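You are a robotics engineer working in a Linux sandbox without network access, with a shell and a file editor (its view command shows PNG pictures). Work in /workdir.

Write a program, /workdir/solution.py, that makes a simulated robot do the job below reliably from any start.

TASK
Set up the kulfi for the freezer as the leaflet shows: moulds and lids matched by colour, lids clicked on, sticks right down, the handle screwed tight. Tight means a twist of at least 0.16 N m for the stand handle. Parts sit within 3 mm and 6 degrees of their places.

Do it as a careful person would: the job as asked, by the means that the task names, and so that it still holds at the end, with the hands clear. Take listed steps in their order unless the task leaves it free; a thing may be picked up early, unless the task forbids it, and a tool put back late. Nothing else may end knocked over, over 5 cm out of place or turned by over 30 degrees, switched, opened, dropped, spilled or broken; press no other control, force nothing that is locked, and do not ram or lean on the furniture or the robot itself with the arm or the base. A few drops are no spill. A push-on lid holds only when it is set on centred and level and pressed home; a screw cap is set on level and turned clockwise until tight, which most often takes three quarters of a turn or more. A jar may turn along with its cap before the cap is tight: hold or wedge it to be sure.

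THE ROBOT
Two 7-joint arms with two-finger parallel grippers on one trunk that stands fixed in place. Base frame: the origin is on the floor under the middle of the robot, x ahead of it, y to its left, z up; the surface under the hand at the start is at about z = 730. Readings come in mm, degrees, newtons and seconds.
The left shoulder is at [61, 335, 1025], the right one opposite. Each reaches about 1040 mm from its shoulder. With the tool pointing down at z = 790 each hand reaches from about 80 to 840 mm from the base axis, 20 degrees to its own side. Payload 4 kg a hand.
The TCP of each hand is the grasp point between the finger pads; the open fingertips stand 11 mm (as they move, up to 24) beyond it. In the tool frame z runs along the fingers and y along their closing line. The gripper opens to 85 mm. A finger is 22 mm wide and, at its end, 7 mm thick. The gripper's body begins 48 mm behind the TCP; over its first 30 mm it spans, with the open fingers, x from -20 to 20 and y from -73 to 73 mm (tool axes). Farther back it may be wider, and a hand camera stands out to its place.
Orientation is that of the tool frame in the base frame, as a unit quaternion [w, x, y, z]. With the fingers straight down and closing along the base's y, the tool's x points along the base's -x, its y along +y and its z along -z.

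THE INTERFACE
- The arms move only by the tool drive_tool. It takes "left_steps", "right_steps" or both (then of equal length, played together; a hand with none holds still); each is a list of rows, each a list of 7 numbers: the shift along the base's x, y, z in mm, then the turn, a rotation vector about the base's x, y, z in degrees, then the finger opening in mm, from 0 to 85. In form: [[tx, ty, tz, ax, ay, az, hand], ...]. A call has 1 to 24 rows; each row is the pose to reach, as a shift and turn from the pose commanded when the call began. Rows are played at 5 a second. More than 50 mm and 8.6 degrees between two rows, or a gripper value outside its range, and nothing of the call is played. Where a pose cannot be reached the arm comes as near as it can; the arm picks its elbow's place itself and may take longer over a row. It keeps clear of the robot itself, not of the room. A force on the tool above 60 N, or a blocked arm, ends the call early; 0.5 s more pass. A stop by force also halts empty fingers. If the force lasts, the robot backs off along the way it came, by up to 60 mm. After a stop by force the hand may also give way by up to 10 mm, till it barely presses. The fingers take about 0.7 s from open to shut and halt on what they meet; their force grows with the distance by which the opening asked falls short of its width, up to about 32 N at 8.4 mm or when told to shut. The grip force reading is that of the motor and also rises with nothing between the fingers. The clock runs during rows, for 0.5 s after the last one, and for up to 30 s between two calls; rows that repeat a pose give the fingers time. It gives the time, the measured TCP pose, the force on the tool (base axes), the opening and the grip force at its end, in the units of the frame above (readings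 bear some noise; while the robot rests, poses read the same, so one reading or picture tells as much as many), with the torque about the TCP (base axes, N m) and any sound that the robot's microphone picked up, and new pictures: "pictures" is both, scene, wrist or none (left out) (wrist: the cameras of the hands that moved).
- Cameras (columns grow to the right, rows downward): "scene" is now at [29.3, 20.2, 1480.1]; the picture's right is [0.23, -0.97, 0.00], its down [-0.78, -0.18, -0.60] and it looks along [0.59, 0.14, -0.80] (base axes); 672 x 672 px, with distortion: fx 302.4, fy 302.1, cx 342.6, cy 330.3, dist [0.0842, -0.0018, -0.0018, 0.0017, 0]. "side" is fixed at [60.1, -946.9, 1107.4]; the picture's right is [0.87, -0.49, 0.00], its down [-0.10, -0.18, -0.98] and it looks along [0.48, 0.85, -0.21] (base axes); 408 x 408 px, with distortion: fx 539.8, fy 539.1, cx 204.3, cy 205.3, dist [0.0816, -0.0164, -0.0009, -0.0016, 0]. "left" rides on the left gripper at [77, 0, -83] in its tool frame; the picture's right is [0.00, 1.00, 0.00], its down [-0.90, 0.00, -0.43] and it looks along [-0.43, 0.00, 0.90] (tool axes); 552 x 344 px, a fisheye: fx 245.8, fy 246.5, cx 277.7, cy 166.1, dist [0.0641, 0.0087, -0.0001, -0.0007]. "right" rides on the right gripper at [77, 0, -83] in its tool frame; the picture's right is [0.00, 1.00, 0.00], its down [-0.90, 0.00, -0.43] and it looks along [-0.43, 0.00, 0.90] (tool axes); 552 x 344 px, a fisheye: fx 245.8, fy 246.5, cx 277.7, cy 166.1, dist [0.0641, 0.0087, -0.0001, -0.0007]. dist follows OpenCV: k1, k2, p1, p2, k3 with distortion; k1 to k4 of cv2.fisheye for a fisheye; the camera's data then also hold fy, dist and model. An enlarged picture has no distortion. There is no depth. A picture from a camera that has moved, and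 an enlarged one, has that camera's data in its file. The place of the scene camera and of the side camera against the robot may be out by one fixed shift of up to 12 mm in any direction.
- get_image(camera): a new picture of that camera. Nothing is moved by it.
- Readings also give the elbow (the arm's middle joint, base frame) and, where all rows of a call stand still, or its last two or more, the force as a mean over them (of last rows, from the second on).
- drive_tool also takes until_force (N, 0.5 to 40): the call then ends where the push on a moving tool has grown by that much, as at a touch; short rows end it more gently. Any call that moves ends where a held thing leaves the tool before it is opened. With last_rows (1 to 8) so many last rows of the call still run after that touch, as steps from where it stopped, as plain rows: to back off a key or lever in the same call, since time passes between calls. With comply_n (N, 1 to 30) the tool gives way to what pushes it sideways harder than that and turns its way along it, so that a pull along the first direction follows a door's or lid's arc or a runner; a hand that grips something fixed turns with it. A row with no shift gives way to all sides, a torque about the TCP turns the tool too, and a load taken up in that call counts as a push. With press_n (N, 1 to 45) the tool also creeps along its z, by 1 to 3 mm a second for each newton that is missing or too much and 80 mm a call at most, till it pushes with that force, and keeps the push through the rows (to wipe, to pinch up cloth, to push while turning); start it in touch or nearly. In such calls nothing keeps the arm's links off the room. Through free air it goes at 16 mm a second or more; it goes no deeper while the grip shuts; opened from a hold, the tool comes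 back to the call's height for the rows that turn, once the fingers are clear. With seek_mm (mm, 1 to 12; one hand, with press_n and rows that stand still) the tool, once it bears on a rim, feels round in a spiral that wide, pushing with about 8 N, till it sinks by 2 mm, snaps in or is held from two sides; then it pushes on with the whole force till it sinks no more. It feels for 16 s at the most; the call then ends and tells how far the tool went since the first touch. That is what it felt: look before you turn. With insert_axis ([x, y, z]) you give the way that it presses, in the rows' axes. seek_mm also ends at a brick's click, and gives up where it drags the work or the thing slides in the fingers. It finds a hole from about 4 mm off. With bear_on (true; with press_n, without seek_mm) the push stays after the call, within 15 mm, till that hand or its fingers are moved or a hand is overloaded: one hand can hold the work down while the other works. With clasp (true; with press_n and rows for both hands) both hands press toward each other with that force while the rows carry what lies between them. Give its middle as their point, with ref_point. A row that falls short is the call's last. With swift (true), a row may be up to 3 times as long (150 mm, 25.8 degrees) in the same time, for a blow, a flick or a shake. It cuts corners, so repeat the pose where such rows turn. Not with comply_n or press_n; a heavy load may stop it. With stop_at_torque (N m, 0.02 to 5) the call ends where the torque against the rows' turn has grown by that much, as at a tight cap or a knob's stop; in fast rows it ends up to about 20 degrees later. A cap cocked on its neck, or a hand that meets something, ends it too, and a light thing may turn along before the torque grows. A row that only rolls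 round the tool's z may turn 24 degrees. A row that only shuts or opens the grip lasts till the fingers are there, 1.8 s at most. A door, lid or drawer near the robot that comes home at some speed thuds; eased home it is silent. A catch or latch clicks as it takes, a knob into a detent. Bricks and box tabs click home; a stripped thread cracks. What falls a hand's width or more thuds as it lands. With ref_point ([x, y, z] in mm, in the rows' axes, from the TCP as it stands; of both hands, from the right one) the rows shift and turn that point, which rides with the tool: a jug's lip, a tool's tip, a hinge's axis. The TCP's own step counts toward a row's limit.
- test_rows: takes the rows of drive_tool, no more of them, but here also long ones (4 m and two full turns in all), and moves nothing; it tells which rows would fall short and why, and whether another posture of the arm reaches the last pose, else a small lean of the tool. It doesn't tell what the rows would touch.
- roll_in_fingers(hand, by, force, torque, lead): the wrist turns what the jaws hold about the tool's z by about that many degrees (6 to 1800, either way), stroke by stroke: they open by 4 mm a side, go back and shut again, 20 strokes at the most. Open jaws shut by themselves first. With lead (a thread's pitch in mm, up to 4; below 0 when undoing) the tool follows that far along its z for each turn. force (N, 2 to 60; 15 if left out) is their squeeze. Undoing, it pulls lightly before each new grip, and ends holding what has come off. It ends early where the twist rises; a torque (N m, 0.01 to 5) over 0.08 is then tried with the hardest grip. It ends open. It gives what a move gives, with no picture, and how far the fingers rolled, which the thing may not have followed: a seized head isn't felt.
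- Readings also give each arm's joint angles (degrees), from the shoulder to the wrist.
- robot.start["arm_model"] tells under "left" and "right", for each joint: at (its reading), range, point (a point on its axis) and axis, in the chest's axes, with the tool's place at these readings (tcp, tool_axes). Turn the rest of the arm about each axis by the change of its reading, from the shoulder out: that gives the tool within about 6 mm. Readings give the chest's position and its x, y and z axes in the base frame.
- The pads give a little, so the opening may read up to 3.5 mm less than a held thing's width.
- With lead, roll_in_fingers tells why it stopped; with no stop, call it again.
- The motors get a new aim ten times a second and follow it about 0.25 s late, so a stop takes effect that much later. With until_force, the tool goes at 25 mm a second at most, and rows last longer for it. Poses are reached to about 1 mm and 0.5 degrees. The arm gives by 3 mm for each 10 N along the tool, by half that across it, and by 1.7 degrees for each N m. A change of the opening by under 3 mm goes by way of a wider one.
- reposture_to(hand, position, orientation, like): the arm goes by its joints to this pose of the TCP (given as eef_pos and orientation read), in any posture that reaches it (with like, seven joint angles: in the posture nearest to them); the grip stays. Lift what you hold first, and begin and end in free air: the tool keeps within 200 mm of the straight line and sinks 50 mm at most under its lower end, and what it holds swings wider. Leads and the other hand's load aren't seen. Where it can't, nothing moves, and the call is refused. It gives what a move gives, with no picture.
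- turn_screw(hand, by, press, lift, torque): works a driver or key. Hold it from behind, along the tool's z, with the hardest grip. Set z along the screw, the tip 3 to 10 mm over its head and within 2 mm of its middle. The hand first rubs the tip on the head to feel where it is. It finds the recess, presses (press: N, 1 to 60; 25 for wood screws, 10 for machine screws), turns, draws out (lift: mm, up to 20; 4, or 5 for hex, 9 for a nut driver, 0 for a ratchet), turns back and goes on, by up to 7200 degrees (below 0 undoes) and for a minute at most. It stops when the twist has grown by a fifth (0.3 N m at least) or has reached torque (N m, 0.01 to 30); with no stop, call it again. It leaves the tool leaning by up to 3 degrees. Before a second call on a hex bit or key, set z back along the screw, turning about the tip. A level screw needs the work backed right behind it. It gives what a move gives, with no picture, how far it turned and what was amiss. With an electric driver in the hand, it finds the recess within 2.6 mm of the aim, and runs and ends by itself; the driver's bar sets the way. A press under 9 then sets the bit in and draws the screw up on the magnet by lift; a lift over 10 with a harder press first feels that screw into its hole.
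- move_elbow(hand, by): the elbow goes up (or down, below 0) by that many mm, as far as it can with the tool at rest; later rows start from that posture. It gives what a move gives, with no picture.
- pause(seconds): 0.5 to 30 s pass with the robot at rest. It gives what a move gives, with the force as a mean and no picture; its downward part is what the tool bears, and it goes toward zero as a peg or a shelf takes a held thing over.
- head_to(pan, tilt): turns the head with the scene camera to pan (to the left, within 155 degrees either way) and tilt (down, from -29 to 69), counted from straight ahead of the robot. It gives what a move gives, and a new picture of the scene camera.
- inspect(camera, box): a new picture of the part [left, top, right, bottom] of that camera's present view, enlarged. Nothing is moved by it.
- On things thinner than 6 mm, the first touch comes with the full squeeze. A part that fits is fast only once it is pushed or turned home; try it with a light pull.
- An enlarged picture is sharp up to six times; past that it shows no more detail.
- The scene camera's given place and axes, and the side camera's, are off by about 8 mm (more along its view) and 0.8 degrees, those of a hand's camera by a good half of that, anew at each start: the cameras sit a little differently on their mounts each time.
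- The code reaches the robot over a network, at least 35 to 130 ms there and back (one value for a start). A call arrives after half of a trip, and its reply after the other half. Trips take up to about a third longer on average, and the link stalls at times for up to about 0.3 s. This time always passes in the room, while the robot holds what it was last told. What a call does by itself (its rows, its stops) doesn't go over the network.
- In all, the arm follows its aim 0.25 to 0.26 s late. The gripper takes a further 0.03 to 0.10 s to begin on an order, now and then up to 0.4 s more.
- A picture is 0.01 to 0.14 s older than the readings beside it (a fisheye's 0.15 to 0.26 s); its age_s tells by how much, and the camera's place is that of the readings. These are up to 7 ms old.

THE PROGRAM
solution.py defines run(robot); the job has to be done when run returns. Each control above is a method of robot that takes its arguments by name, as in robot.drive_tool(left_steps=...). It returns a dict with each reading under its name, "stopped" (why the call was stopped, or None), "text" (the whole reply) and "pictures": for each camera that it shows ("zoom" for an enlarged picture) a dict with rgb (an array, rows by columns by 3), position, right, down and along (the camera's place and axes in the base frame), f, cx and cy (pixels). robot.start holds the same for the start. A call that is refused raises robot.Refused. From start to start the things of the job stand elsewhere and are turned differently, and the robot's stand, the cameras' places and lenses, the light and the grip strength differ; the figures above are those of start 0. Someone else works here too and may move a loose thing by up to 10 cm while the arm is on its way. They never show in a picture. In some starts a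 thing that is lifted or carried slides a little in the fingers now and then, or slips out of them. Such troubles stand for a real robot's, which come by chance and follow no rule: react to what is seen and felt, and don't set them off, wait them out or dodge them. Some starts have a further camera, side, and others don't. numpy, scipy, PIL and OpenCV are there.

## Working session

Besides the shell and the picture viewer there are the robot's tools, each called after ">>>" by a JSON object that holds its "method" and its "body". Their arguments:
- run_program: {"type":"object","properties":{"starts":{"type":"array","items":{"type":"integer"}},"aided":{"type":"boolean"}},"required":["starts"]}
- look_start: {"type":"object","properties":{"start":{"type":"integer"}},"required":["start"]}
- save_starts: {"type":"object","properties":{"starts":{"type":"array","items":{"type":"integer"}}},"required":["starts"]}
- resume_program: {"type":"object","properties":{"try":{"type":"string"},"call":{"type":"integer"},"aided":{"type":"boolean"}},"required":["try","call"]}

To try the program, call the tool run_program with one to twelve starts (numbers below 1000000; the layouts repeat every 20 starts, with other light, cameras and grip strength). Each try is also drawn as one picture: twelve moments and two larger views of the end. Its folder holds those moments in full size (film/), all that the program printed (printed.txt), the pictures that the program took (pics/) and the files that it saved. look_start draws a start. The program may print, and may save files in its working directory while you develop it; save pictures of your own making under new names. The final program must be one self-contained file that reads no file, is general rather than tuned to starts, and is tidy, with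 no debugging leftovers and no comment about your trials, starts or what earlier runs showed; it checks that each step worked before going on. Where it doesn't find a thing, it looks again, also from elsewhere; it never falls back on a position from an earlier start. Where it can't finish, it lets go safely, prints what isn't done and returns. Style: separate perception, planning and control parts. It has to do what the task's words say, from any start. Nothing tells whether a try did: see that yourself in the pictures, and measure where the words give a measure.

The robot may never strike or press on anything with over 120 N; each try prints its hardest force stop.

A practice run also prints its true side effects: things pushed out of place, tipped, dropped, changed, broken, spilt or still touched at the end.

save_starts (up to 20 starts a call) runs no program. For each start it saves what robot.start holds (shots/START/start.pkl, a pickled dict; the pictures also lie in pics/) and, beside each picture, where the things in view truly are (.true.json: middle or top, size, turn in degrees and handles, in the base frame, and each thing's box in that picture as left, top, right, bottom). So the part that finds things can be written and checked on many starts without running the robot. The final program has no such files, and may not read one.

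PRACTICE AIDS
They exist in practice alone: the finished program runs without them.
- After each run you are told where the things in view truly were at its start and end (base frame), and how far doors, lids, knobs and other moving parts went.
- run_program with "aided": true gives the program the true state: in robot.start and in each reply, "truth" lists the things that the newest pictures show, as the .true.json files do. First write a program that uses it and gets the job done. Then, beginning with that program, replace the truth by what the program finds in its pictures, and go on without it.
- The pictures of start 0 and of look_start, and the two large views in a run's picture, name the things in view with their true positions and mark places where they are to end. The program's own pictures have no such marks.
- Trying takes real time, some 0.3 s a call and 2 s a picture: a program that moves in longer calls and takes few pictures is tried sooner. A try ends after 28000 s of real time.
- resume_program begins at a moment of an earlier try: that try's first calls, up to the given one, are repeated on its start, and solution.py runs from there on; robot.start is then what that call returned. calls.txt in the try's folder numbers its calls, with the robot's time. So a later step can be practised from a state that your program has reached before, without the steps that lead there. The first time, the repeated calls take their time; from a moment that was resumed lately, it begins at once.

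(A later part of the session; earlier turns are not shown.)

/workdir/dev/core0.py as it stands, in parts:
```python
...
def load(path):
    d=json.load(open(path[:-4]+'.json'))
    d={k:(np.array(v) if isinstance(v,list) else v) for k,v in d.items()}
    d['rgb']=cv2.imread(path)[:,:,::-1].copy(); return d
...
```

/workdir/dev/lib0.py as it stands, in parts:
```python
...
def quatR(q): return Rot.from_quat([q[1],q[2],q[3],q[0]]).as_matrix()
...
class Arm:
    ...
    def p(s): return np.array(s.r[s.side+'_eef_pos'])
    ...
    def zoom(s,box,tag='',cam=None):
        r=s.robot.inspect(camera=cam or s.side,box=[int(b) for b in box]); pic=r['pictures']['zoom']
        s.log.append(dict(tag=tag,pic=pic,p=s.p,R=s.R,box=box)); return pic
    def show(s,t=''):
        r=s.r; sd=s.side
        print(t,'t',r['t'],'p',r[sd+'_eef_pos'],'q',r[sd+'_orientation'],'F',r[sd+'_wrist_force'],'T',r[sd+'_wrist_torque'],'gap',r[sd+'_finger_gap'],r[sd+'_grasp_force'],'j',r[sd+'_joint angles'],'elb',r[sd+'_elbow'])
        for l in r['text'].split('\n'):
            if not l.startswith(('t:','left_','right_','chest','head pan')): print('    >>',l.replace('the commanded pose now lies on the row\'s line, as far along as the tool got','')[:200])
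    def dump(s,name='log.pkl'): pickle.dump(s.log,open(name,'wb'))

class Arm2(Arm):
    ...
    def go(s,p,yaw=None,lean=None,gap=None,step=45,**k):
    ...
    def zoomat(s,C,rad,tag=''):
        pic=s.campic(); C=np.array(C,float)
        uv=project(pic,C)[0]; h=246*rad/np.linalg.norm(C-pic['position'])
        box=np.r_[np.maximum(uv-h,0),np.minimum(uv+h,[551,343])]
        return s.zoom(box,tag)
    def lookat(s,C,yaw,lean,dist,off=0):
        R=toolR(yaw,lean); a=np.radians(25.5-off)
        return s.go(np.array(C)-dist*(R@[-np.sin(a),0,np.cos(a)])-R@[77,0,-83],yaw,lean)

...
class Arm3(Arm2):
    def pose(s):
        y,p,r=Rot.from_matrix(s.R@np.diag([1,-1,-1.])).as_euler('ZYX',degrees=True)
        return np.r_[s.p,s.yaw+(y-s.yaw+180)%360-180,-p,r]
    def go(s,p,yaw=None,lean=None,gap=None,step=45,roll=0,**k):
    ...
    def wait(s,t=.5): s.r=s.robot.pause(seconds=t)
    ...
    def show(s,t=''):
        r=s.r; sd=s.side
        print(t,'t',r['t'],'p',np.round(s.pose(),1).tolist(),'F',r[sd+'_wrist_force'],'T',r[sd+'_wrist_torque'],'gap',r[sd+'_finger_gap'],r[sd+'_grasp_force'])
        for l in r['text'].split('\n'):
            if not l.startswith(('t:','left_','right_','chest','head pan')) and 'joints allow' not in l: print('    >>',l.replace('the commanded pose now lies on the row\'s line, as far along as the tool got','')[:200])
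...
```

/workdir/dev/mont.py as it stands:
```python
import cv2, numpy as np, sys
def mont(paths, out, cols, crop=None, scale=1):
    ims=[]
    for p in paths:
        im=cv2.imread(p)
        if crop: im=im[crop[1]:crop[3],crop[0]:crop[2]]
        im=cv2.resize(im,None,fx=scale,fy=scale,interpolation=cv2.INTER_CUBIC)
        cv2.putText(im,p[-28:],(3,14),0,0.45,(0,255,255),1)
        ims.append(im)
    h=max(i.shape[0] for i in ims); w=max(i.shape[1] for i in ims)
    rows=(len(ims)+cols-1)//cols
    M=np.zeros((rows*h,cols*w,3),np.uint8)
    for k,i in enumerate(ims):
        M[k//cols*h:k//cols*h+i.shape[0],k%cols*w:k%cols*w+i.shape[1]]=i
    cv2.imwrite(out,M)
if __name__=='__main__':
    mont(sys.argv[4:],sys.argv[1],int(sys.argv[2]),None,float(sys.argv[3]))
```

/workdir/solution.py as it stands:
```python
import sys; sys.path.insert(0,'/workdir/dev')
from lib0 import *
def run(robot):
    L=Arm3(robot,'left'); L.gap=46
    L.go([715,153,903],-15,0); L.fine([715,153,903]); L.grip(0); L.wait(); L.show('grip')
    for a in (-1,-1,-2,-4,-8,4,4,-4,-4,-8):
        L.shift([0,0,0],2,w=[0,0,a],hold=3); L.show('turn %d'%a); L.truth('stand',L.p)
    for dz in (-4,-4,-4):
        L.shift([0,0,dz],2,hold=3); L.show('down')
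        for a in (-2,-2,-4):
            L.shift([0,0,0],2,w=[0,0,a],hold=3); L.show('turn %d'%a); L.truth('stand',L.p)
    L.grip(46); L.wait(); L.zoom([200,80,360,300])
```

>>> {"method": "resume_program", "body": {"try": "014_start0", "call": 104, "aided": true}}

```text
start 0: the program ran to its end; ended at 321 s after 51 calls; force stops 0; side effects: none; picture: runs/016_start0/film.png
truly, at the start (base frame, mm): kulfi stand middle [721.0, 145.0, 764.0], turned 9.0 degrees; green kulfi mould middle [772.0, 306.0, 774.0], turned -155.0 degrees; kulfi stick middle [542.0, -19.0, 798.0], turned -84.0 degrees; orange kulfi mould middle [522.0, 311.0, 774.0], turned 8.0 degrees; kulfi stick middle [546.0, -55.0, 798.0], turned -84.0 degrees; pink kulfi mould middle [603.0, 582.0, 774.0], turned 21.0 degrees; kulfi stick middle [549.0, -91.0, 798.0], turned -84.0 degrees; green kulfi mould middle [560.0, 368.0, 779.0], turned -90.0 degrees; kulfi stick middle [553.0, -127.0, 798.0], turned -84.0 degrees; orange kulfi mould middle [650.0, 290.0, 779.0], turned -90.0 degrees; kulfi stick middle [556.0, -162.0, 798.0], turned -84.0 degrees; pink kulfi mould middle [794.0, 434.0, 774.0], turned -21.0 degrees; kulfi stick middle [560.0, -198.0, 798.0], turned -84.0 degrees; green mould lid middle [646.0, -167.0, 739.0], turned -171.0 degrees; orange mould lid middle [674.0, -86.0, 739.0], turned 165.0 degrees; pink mould lid middle [776.0, -11.0, 739.0], turned -37.0 degrees
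truly, at the end (base frame, mm): kulfi stand middle [717.0, 152.0, 764.0], turned 151.0 degrees; green kulfi mould middle [772.0, 306.0, 774.0], turned -155.0 degrees; kulfi stick middle [663.0, 119.0, 822.0], turned 56.0 degrees; orange kulfi mould middle [522.0, 311.0, 774.0], turned 8.0 degrees; kulfi stick middle [546.0, -56.0, 798.0], turned -84.0 degrees; pink kulfi mould middle [603.0, 582.0, 774.0], turned 21.0 degrees; kulfi stick middle [549.0, -92.0, 798.0], turned -84.0 degrees; green kulfi mould middle [560.0, 368.0, 779.0], turned -90.0 degrees; kulfi stick middle [553.0, -128.0, 798.0], turned -84.0 degrees; orange kulfi mould middle [663.0, 120.0, 779.0], turned 53.0 degrees; kulfi stick middle [556.0, -163.0, 798.0], turned -84.0 degrees; pink kulfi mould middle [794.0, 434.0, 774.0], turned -21.0 degrees; kulfi stick middle [560.0, -199.0, 798.0], turned -84.0 degrees; green mould lid middle [646.0, -167.0, 739.0], turned -171.0 degrees; orange mould lid middle [663.0, 120.0, 823.0], turned -52.0 degrees; pink mould lid middle [776.0, -11.0, 739.0], turned -37.0 degrees
 0.22] gap 30.4 31.7
    TRUE {'name': 'kulfi stand', 'centre': [715.0, 153.0, 764.0], 'size': [180.0, 180.0, 68.0], 'yaw': 159.0, 'tilt': 0, 'foot_top_z': [730.0, 798.0]}
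turn -2 t 302.6 p [715.0, 152.6, 903.0, -42.5, 0.1, 0.1] F [-0.7, 1.1, 4.2] T [0.06, 0.14, 0.28] gap 30.4 31.7
    TRUE {'name': 'kulfi stand', 'centre': [715.0, 153.0, 764.0], 'size': [180.0, 180.0, 68.0], 'yaw': 159.0, 'tilt': 0, 'foot_top_z': [730.0, 798.0]}
turn -4 t 304.3 p [715.1, 151.8, 902.9, -46.2, 0.3, 0.1] F [0.0, -0.3, 5.2] T [0.02, 0.09, 0.44] gap 30.4 31.8
    TRUE {'name': 'kulfi stand', 'centre': [715.0, 152.0, 764.0], 'size': [180.0, 180.0, 68.0], 'yaw': 156.0, 'tilt': 0, 'foot_top_z': [730.0, 798.0]}
down t 306.2 p [715.1, 151.8, 902.9, -46.3, 0.3, 0.1] F [-0.1, -0.2, 9.3] T [0.03, 0.17, 0.27] gap 30.4 32.1
turn -2 t 307.8 p [715.5, 151.9, 902.8, -48.2, 0.5, 0.1] F [-1.7, 0.2, 8.7] T [-0.08, -0.02, 0.55] gap 30.4 32.1
    TRUE {'name': 'kulfi stand', 'centre': [715.0, 152.0, 764.0], 'size': [180.0, 180.0, 68.0], 'yaw': 156.0, 'tilt': 0, 'foot_top_z': [730.0, 798.0]}
turn -2 t 309.5 p [716.8, 152.8, 902.8, -50.2, 0.3, 0.1] F [-1.1, -0.2, 9.7] T [-0.09, -0.06, 0.48] gap 30.4 31.8
    TRUE {'name': 'kulfi stand', 'centre': [716.0, 153.0, 764.0], 'size': [180.0, 180.0, 68.0], 'yaw': 154.0, 'tilt': 0, 'foot_top_z': [730.0, 798.0]}
turn -4 t 311.2 p [716.9, 151.6, 902.5, -53.9, 0.6, 0.3] F [1.9, -0.6, 9.3] T [-0.11, -0.02, 0.67] gap 31.0 32.0
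    TRUE {'name': 'kulfi stand', 'centre': [717.0, 152.0, 764.0], 'size': [180.0, 180.0, 68.0], 'yaw': 151.0, 'tilt': 0, 'foot_top_z': [730.0, 798.0]}
down t 312.9 p [716.8, 151.6, 902.5, -54.0, 0.6, 0.3] F [1.6, 0.0, 12.2] T [-0.09, 0.13, 0.63] gap 31.0 32.3
turn -2 t 314.5 p [716.7, 151.7, 902.4, -55.5, 0.9, 0.3] F [0.0, -0.5, 12.8] T [-0.08, -0.01, 0.77] gap 31.0 31.6
    TRUE {'name': 'kulfi stand', 'centre': [717.0, 152.0, 764.0], 'size': [180.0, 180.0, 68.0], 'yaw': 151.0, 'tilt': 0, 'foot_top_z': [730.0, 798.0]}
turn -2 t 316.3 p [716.5, 151.9, 902.2, -57.7, 0.8, 0.4] F [1.3, -0.5, 12.9] T [-0.2, 0.02, 0.67] gap 31.5 31.5
    TRUE {'name': 'kulfi stand', 'centre': [717.0, 152.0, 764.0], 'size': [180.0, 180.0, 68.0], 'yaw': 151.0, 'tilt': 0, 'foot_top_z': [730.0, 798.0]}
turn -4 t 318.0 p [716.5, 151.8, 902.3, -61.9, 0.9, 0.4] F [-1.2, -0.4, 13.0] T [-0.14, 0.08, 0.63] gap 31.5 32.2
    TRUE {'name': 'kulfi stand', 'centre': [717.0, 152.0, 764.0], 'size': [180.0, 180.0, 68.0], 'yaw': 151.0, 'tilt': 0, 'foot_top_z': [730.0, 798.0]}
```

```bash
cd /workdir; cut -c1-200 runs/016_start0/printed.txt | sed -e "s/TRUE.*centre': //; s/, 'size.*'yaw'/ yaw/; s/, 'tilt.*//" | head -16
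```

```text
   fine 3 [0.1 0.6 0. ]
grip t 280.5 p [715.0, 152.4, 903.1, -14.9, 0.1, 0.1] F [0.6, 0.3, -0.1] T [-0.01, -0.04, -0.01] gap 30.4 31.6
turn -1 t 282.1 p [715.0, 152.3, 903.1, -15.7, 0.1, 0.1] F [0.6, 0.0, -0.3] T [-0.02, -0.01, 0.15] gap 30.4 31.7
    [715.0, 152.0, 764.0] yaw: -180.0
turn -1 t 283.8 p [715.0, 152.3, 903.1, -16.6, 0.1, 0.1] F [-0.6, 0.5, -0.2] T [0.04, 0.05, 0.17] gap 30.4 31.5
    [715.0, 152.0, 764.0] yaw: 180.0
turn -2 t 285.5 p [715.0, 152.0, 903.1, -18.8, 0.1, 0.1] F [-0.2, -0.1, -0.9] T [-0.04, -0.01, 0.13] gap 30.4 31.4
    [715.0, 152.0, 764.0] yaw: 178.0
turn -4 t 287.2 p [714.7, 152.3, 903.1, -22.8, 0.1, 0.1] F [-0.4, -1.9, 0.3] T [0.0, -0.01, 0.07] gap 30.4 31.6
    [715.0, 152.0, 764.0] yaw: 174.0
turn -8 t 288.9 p [715.3, 152.8, 903.1, -30.6, 0.1, 0.1] F [-0.3, -1.0, -0.3] T [-0.03, -0.01, 0.19] gap 30.4 31.5
    [715.0, 153.0, 764.0] yaw: 167.0
turn 4 t 290.6 p [715.1, 152.8, 903.1, -27.4, -0.0, 0.1] F [0.0, 0.5, -0.3] T [0.01, 0.0, -0.16] gap 30.4 31.2
    [715.0, 153.0, 764.0] yaw: 169.0
turn 4 t 292.4 p [714.9, 152.6, 903.1, -23.3, 0.1, 0.1] F [-0.3, 0.3, 0.5] T [-0.02, 0.02, -0.21] gap 30.4 32.5
    [715.0, 153.0, 764.0] yaw: 173.0
```

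```bash
cd /workdir; python3 - <<'E'
import json,glob
for r in ('002','003','004'):
    for f in sorted(glob.glob(f'runs/{r}_start0/pics/*.json')):
        if 'true' in f: continue
        d=json.load(open(f)); print(f[5:8],f.split('/')[-1],[round(x) for x in d['position']],[round(x,2) for x in d['along']],round(d.get('f',d.get('fx',0))))
E
```

```text
002 000_left.json [362, 134, 1136] [0.43, -0.0, -0.9] 246
002 000_right.json [408, -246, 1115] [0.43, -0.0, -0.9] 246
002 000_scene.json [29, 20, 1480] [0.59, 0.14, -0.8] 302
002 000_side.json [60, -947, 1107] [0.48, 0.85, -0.21] 540
002 001_left.json [273, 520, 1184] [0.43, -0.0, -0.9] 246
002 001_scene.json [29, 20, 1480] [0.59, 0.14, -0.8] 302
002 002_zoom.json [29, 20, 1480] [0.59, 0.14, -0.8] 1286
002 003_zoom.json [29, 20, 1480] [0.59, 0.14, -0.8] 2742
002 004_zoom.json [29, 20, 1480] [0.59, 0.14, -0.8] 2589
002 005_zoom.json [29, 20, 1480] [0.59, 0.14, -0.8] 2720
002 006_zoom.json [29, 20, 1480] [0.59, 0.14, -0.8] 2576
002 007_zoom.json [29, 20, 1480] [0.59, 0.14, -0.8] 2268
002 008_zoom.json [29, 20, 1480] [0.59, 0.14, -0.8] 1737
002 009_zoom.json [29, 20, 1480] [0.59, 0.14, -0.8] 2161
002 010_zoom.json [60, -947, 1107] [0.48, 0.85, -0.21] 1308
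002 011_zoom.json [60, -947, 1107] [0.48, 0.85, -0.21] 1471
003 000_left.json [362, 134, 1136] [0.43, -0.0, -0.9] 246
003 000_right.json [408, -246, 1115] [0.43, -0.0, -0.9] 246
003 000_scene.json [29, 20, 1480] [0.59, 0.14, -0.8] 302
003 000_side.json [60, -947, 1107] [0.48, 0.85, -0.21] 540
003 002_left.json [612, 146, 982] [0.43, -0.0, -0.9] 246
003 003_zoom.json [612, 146, 982] [0.43, -0.0, -0.9] 619
003 006_left.json [597, 263, 984] [0.31, -0.3, -0.9] 246
003 007_zoom.json [597, 263, 984] [0.31, -0.3, -0.9] 687
003 009_left.json [597, 263, 984] [0.31, -0.3, -0.9] 246
003 010_zoom.json [597, 263, 984] [0.31, -0.3, -0.9] 691
003 012_left.json [597, 263, 984] [0.31, -0.3, -0.9] 246
003 013_zoom.json [597, 263, 984] [0.31, -0.3, -0.9] 691
003 015_left.json [597, 263, 984] [0.31, -0.3, -0.9] 246
003 016_zoom.json [597, 263, 984] [0.31, -0.3, -0.9] 691
003 019_left.json [694, 25, 984] [-0.08, 0.42, -0.9] 246
003 020_zoom.json [694, 24, 984] [-0.08, 0.42, -0.9] 627
003 022_left.json [682, 93, 1060] [0.08, -0.02, -1.0] 246
003 023_zoom.json [682, 93, 1060] [0.08, -0.02, -1.0] 754
003 025_left.json [685, 228, 1027] [-0.0, 0.0, -1.0] 246
003 026_zoom.json [685, 228, 1027] [-0.0, 0.0, -1.0] 636
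004 000_left.json [362, 134, 1136] [0.43, -0.0, -0.9] 246
004 000_right.json [408, -246, 1115] [0.43, -0.0, -0.9] 246
004 000_scene.json [29, 20, 1480] [0.59, 0.14, -0.8] 302
004 000_side.json [60, -947, 1107] [0.48, 0.85, -0.21] 540
004 002_zoom.json [556, 145, 945] [0.58, 0.0, -0.81] 537
004 003_zoom.json [556, 146, 945] [0.58, 0.0, -0.81] 2059
004 006_zoom.json [690, 33, 985] [0.11, 0.42, -0.9] 564
004 007_zoom.json [690, 33, 984] [0.11, 0.42, -0.9] 2059
004 009_zoom.json [751, 92, 1006] [-0.14, 0.23, -0.96] 567
004 010_zoom.json [751, 92, 1006] [-0.14, 0.23, -0.96] 2059
004 012_zoom.json [798, 123, 1001] [-0.09, 0.02, -1.0] 518
004 013_zoom.json [798, 123, 1001] [-0.09, 0.02, -1.0] 2059
004 016_zoom.json [669, 160, 1101] [0.16, -0.04, -0.99] 838
004 017_zoom.json [669, 160, 1101] [0.16, -0.04, -0.99] 2059
004 019_zoom.json [773, 235, 1001] [-0.13, -0.24, -0.96] 568
004 021_zoom.json [773, 235, 1001] [-0.13, -0.24, -0.96] 2059
004 027_zoom.json [647, 569, 1046] [-0.01, 0.0, -1.0] 1239
004 033_zoom.json [388, 582, 939] [0.82, -0.0, -0.57] 1274
004 039_zoom.json [626, 137, 1046] [-0.01, 0.0, -1.0] 884
004 045_zoom.json [365, 150, 937] [0.83, 0.0, -0.56] 905
004 051_zoom.json [719, -98, 995] [-0.01, 0.01, -1.0] 1990
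```

```bash
cd /workdir; python3 - <<'E'
import pickle,json,numpy as np,sys
sys.path.insert(0,'dev'); from lib0 import *
np.set_printoptions(suppress=True,precision=1,linewidth=200)
s=pickle.load(open('shots/0/start.pkl','rb')); print([k for k in s]); print(s['arm_model']['left']); print({k:(v if k!='rgb' else v.shape) for k,v in s['pictures']['left'].items()})
for i in range(20):
    s=pickle.load(open(f'shots/{i}/start.pkl','rb'))
    o=[]
    for h in ('left','right'):
        R=quatR(s[h+'_orientation']); o+=[np.round(s[h+'_eef_pos']).astype(int).tolist(),round(np.degrees(np.arctan2(R[0,1],-R[1,1]))),round(s[h+'_joint angles'][6])]
    T=json.load(open(f'shots/{i}/pics/000_scene.true.json')); T=T if isinstance(T,list) else T.get('things',T)
    print(i,*o,sorted({(t['name'].split()[-1],*t['size']) for t in T}) if i<4 else len({(t['name'].split()[-1],*t['size']) for t in T}))
E
```

```text
['stopped', 'text', 't', 'left_eef_pos', 'left_orientation', 'left_wrist_force', 'left_wrist_torque', 'left_finger_gap', 'left_grasp_force', 'left_joint angles', 'left_elbow', 'right_eef_pos', 'right_orientation', 'right_wrist_force', 'right_wrist_torque', 'right_finger_gap', 'right_grasp_force', 'right_joint angles', 'right_elbow', 'chest position', 'chest axes', 'head pan, tilt', 'pictures', 'arm_model']
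{'at': [8.92, 18.58, -25.51, 84.7, 8.05, 78.53, 145.15], 'range': [[-175.0, 175.0], [-126.0, 126.0], [-175.0, 175.0], [2.0, 145.0], [-175.0, 175.0], [-117.0, 117.0], [-175.0, 175.0]], 'point': [[60.0, 330.0, -128.4], [60.8, 335.3, 0.0], [128.0, 331.2, 199.4], [190.8, 315.5, 399.7], [354.9, 193.5, 359.2], [440.0, 134.0, 338.1], [439.9, 133.9, 170.6]], 'axis': [[0.0, 0.0, -1.0], [0.1551, 0.9879, 0.0], [0.3147, -0.0494, 0.9479], [0.5432, 0.8283, -0.1372], [0.8041, -0.5602, -0.1988], [0.5717, 0.8205, 0.0001], [0.0, 0.0001, -1.0]], 'slides': [False, False, False, False, False, False, False], 'tcp': [439.9, 133.9, 28.6], 'tool_axes': [[-1.0, 0.0003, 0.0], [0.0003, 1.0, 0.0001], [0.0, 0.0001, -1.0]]}
{'position': array([ 362.5,  133.9, 1136.5]), 'right': array([-0.,  1., -0.]), 'down': array([0.9, 0. , 0.4]), 'along': array([ 0.4, -0. , -0.9]), 'f': 245.8, 'cx': 277.7, 'cy': 166.1, 'fy': 246.5, 'dist': array([ 0.1,  0. , -0. , -0. ]), 'model': 'fisheye', 'age_s': 0.206, 'rgb': (344, 552, 3)}
0 [440, 134, 1053] 180 145 [485, -246, 1031] 180 140 [('lid', 48.0, 48.0, 19.0), ('mould', 41.0, 41.0, 88.0), ('stand', 180.0, 180.0, 68.0), ('stick', 6.0, 6.0, 125.0)]
1 [474, 265, 1061] 180 154 [518, -166, 1029] 180 142 [('lid', 48.0, 48.0, 19.0), ('mould', 41.0, 41.0, 88.0), ('stand', 180.0, 180.0, 68.0), ('stick', 6.0, 6.0, 125.0)]
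2 [454, 76, 1033] 180 140 [556, -401, 996] 180 -141 [('lid', 48.0, 48.0, 19.0), ('mould', 41.0, 41.0, 88.0), ('stand', 180.0, 180.0, 68.0), ('stick', 6.0, 6.0, 125.0)]
3 [458, 45, 986] 180 136 [524, -344, 979] 180 151 [('lid', 48.0, 48.0, 19.0), ('mould', 41.0, 41.0, 88.0), ('stand', 180.0, 180.0, 68.0), ('stick', 6.0, 6.0, 125.0)]
4 [516, 169, 983] 180 138 [500, -212, 1034] 180 140 4
5 [514, 176, 1004] 180 134 [451, -304, 1054] 180 139 4
6 [517, 167, 1032] 180 147 [489, -236, 1018] 180 142 4
7 [447, 107, 1053] 180 139 [482, -250, 1003] 180 148 4
8 [486, 242, 1051] 180 162 [435, -149, 1081] 180 144 4
9 [527, 339, 1014] 180 161 [516, -169, 1025] 180 144 4
10 [527, 134, 1027] 180 141 [480, -254, 1021] 180 140 4
11 [445, 117, 1079] 180 143 [421, -186, 1076] 180 145 4
12 [520, 157, 1013] 180 146 [505, -201, 997] 180 142 4
13 [520, 156, 996] 180 142 [503, -207, 1042] 180 144 4
14 [503, 206, 1044] 180 144 [502, -207, 1033] 180 142 4
15 [436, 144, 1049] 180 143 [479, -255, 1001] 180 148 4
16 [474, 266, 1000] 180 156 [514, -178, 1005] 180 141 4
17 [503, 206, 981] 180 145 [506, -199, 1008] 180 143 4
18 [475, 264, 1049] 180 160 [535, -251, 995] 180 141 4
19 [491, 232, 992] 180 152 [436, -146, 1046] 180 141 4
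```

```bash
cd /workdir; python3 dev/mont.py dev/v/a.png 3 0.75 runs/004_start0/pics/00{2,3,6}_zoom.png runs/004_start0/pics/0{27,33,39,45,51,12}_zoom.png
```

```text
(no output)
```

View /workdir/dev/v/a.png

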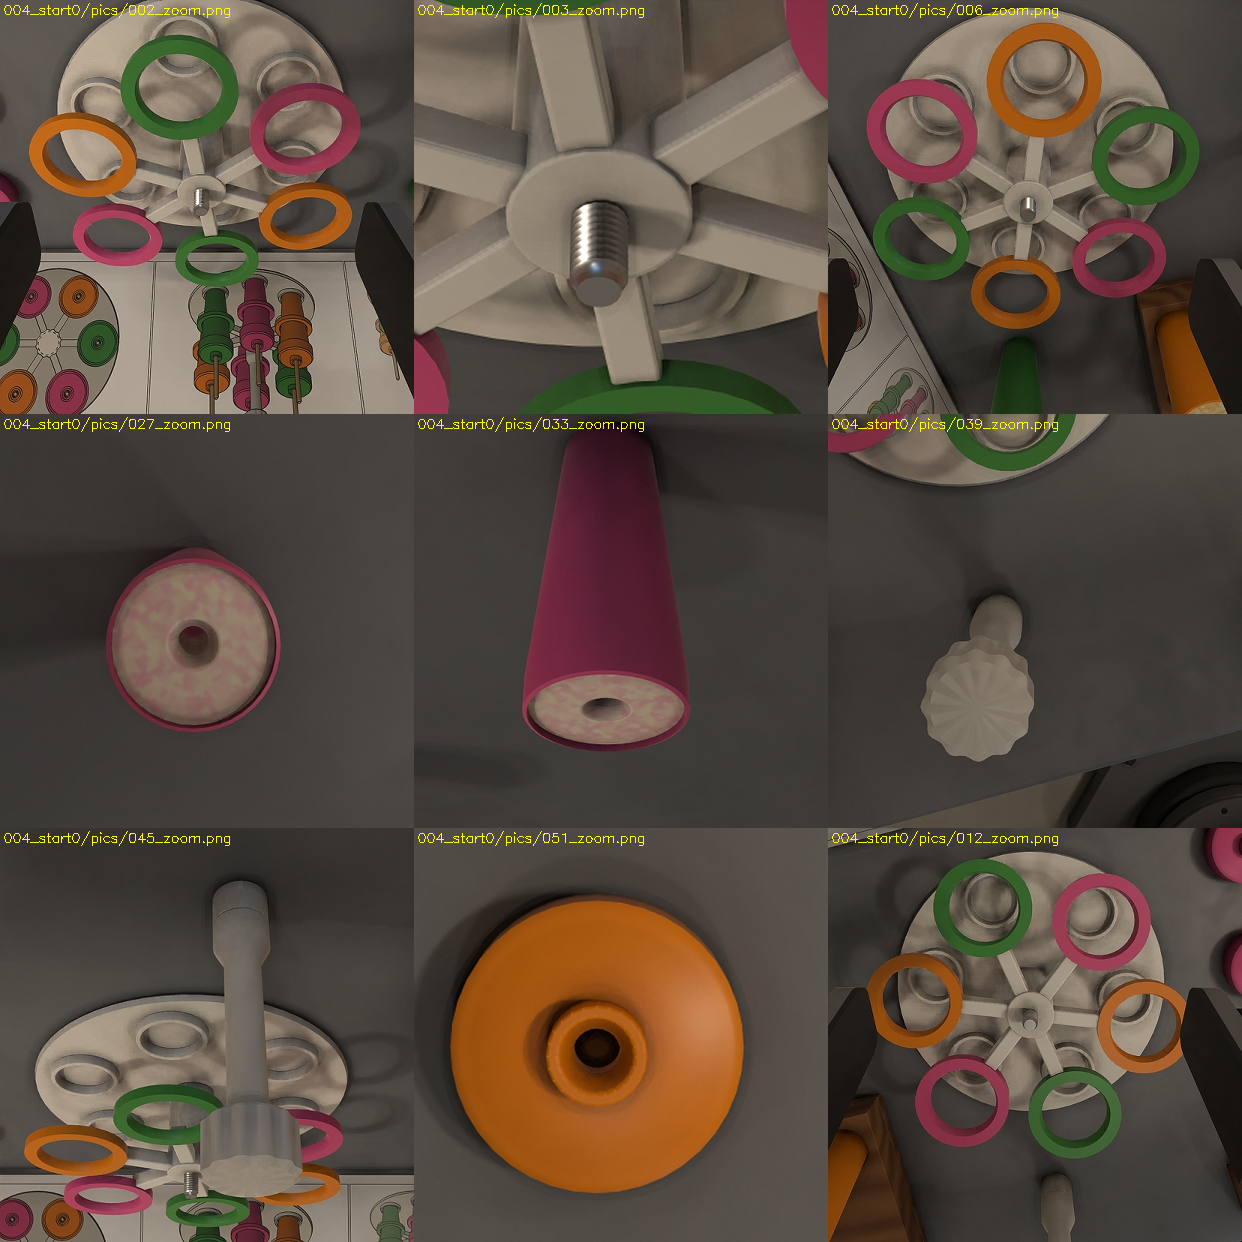

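```bash
cd /workdir; cat > dev/collect.py <<'E'
import sys; sys.path.insert(0,'/workdir/dev')
from lib0 import *
import json,time
def mk(robot,side):
    A=Arm3(robot,side); y=A.pose()[3]; q=robot.start[side+'_joint angles'][6]
    A.yaw=y-360*round((y+q)/360); A.gap=85
    return A
def run(robot):
    t0=time.time()
    L=mk(robot,'left'); R=mk(robot,'right')
    T=robot.get_image(camera='scene')['truth']
    json.dump(T,open('truth.json','w'))
    S=np.array([t for t in T if 'stand' in t['name']][0]['centre']); S[2]=785
    R.go([400,-430,1120],0,25); R.show('park')
    L.r=R.r
    for y in (480,160):
        L.go([530,y,1130],0,25); L.wait(); L.zoom([118,0,438,220]); L.show('st'); print(L.r['left_elbow'],L.r['left_joint angles'])
    h=np.degrees(np.arctan2(S[1]-335,S[0]-61))
    for dy,lean,d,off in ((0,25,330,-8),(-60,10,260,-8),(60,10,260,-8),(0,0,230,-12)):
        L.lookat(S,h+dy,lean,d,off); L.wait(); L.zoomat(S,105); L.show('cal'); print(L.r['left_elbow'],L.r['left_joint angles'])
    def near(A,sh,name,n,dz):
        C=[t for t in T if t['name'].endswith(name)]
        C=sorted(C,key=lambda t:np.hypot(t['centre'][0]-61,t['centre'][1]-sh))[:n]
        for t in C:
            c=np.array(t['centre']); h=np.degrees(np.arctan2(c[1]-sh,c[0]-61))
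            A.go([*A.p[:2],980]); A.go([c[0],c[1],980],h,15); A.go([c[0],c[1],t['foot_top_z'][1]+dz],h,15,gap=70); A.wait(); A.zoomat(c,75)
        A.go([*A.p[:2],1000])
    near(L,335,'mould',2,60); near(L,335,'stick',1,50)
    L.go([400,430,1120],0,25,gap=85); print(L.r['left_elbow'],L.r['left_joint angles'])
    R.r=L.r
    R.go([530,-160,1130],0,25); R.wait(); R.zoom([118,0,438,220]); R.show('st'); print(R.r['right_elbow'],R.r['right_joint angles'])
    h=np.degrees(np.arctan2(S[1]+335,S[0]-61))
    for dy,lean,d,off in ((0,45,330,-8),(25,50,250,-12)):
        R.lookat(S,h+dy,lean,d,off); R.wait(); R.zoomat(S,105); R.show('cal'); print(R.r['right_elbow'],R.r['right_joint angles'])
    near(R,-335,'lid',1,110)
    print('real',time.time()-t0)
E
cp dev/collect.py solution.py
```

```text
(no output)
```

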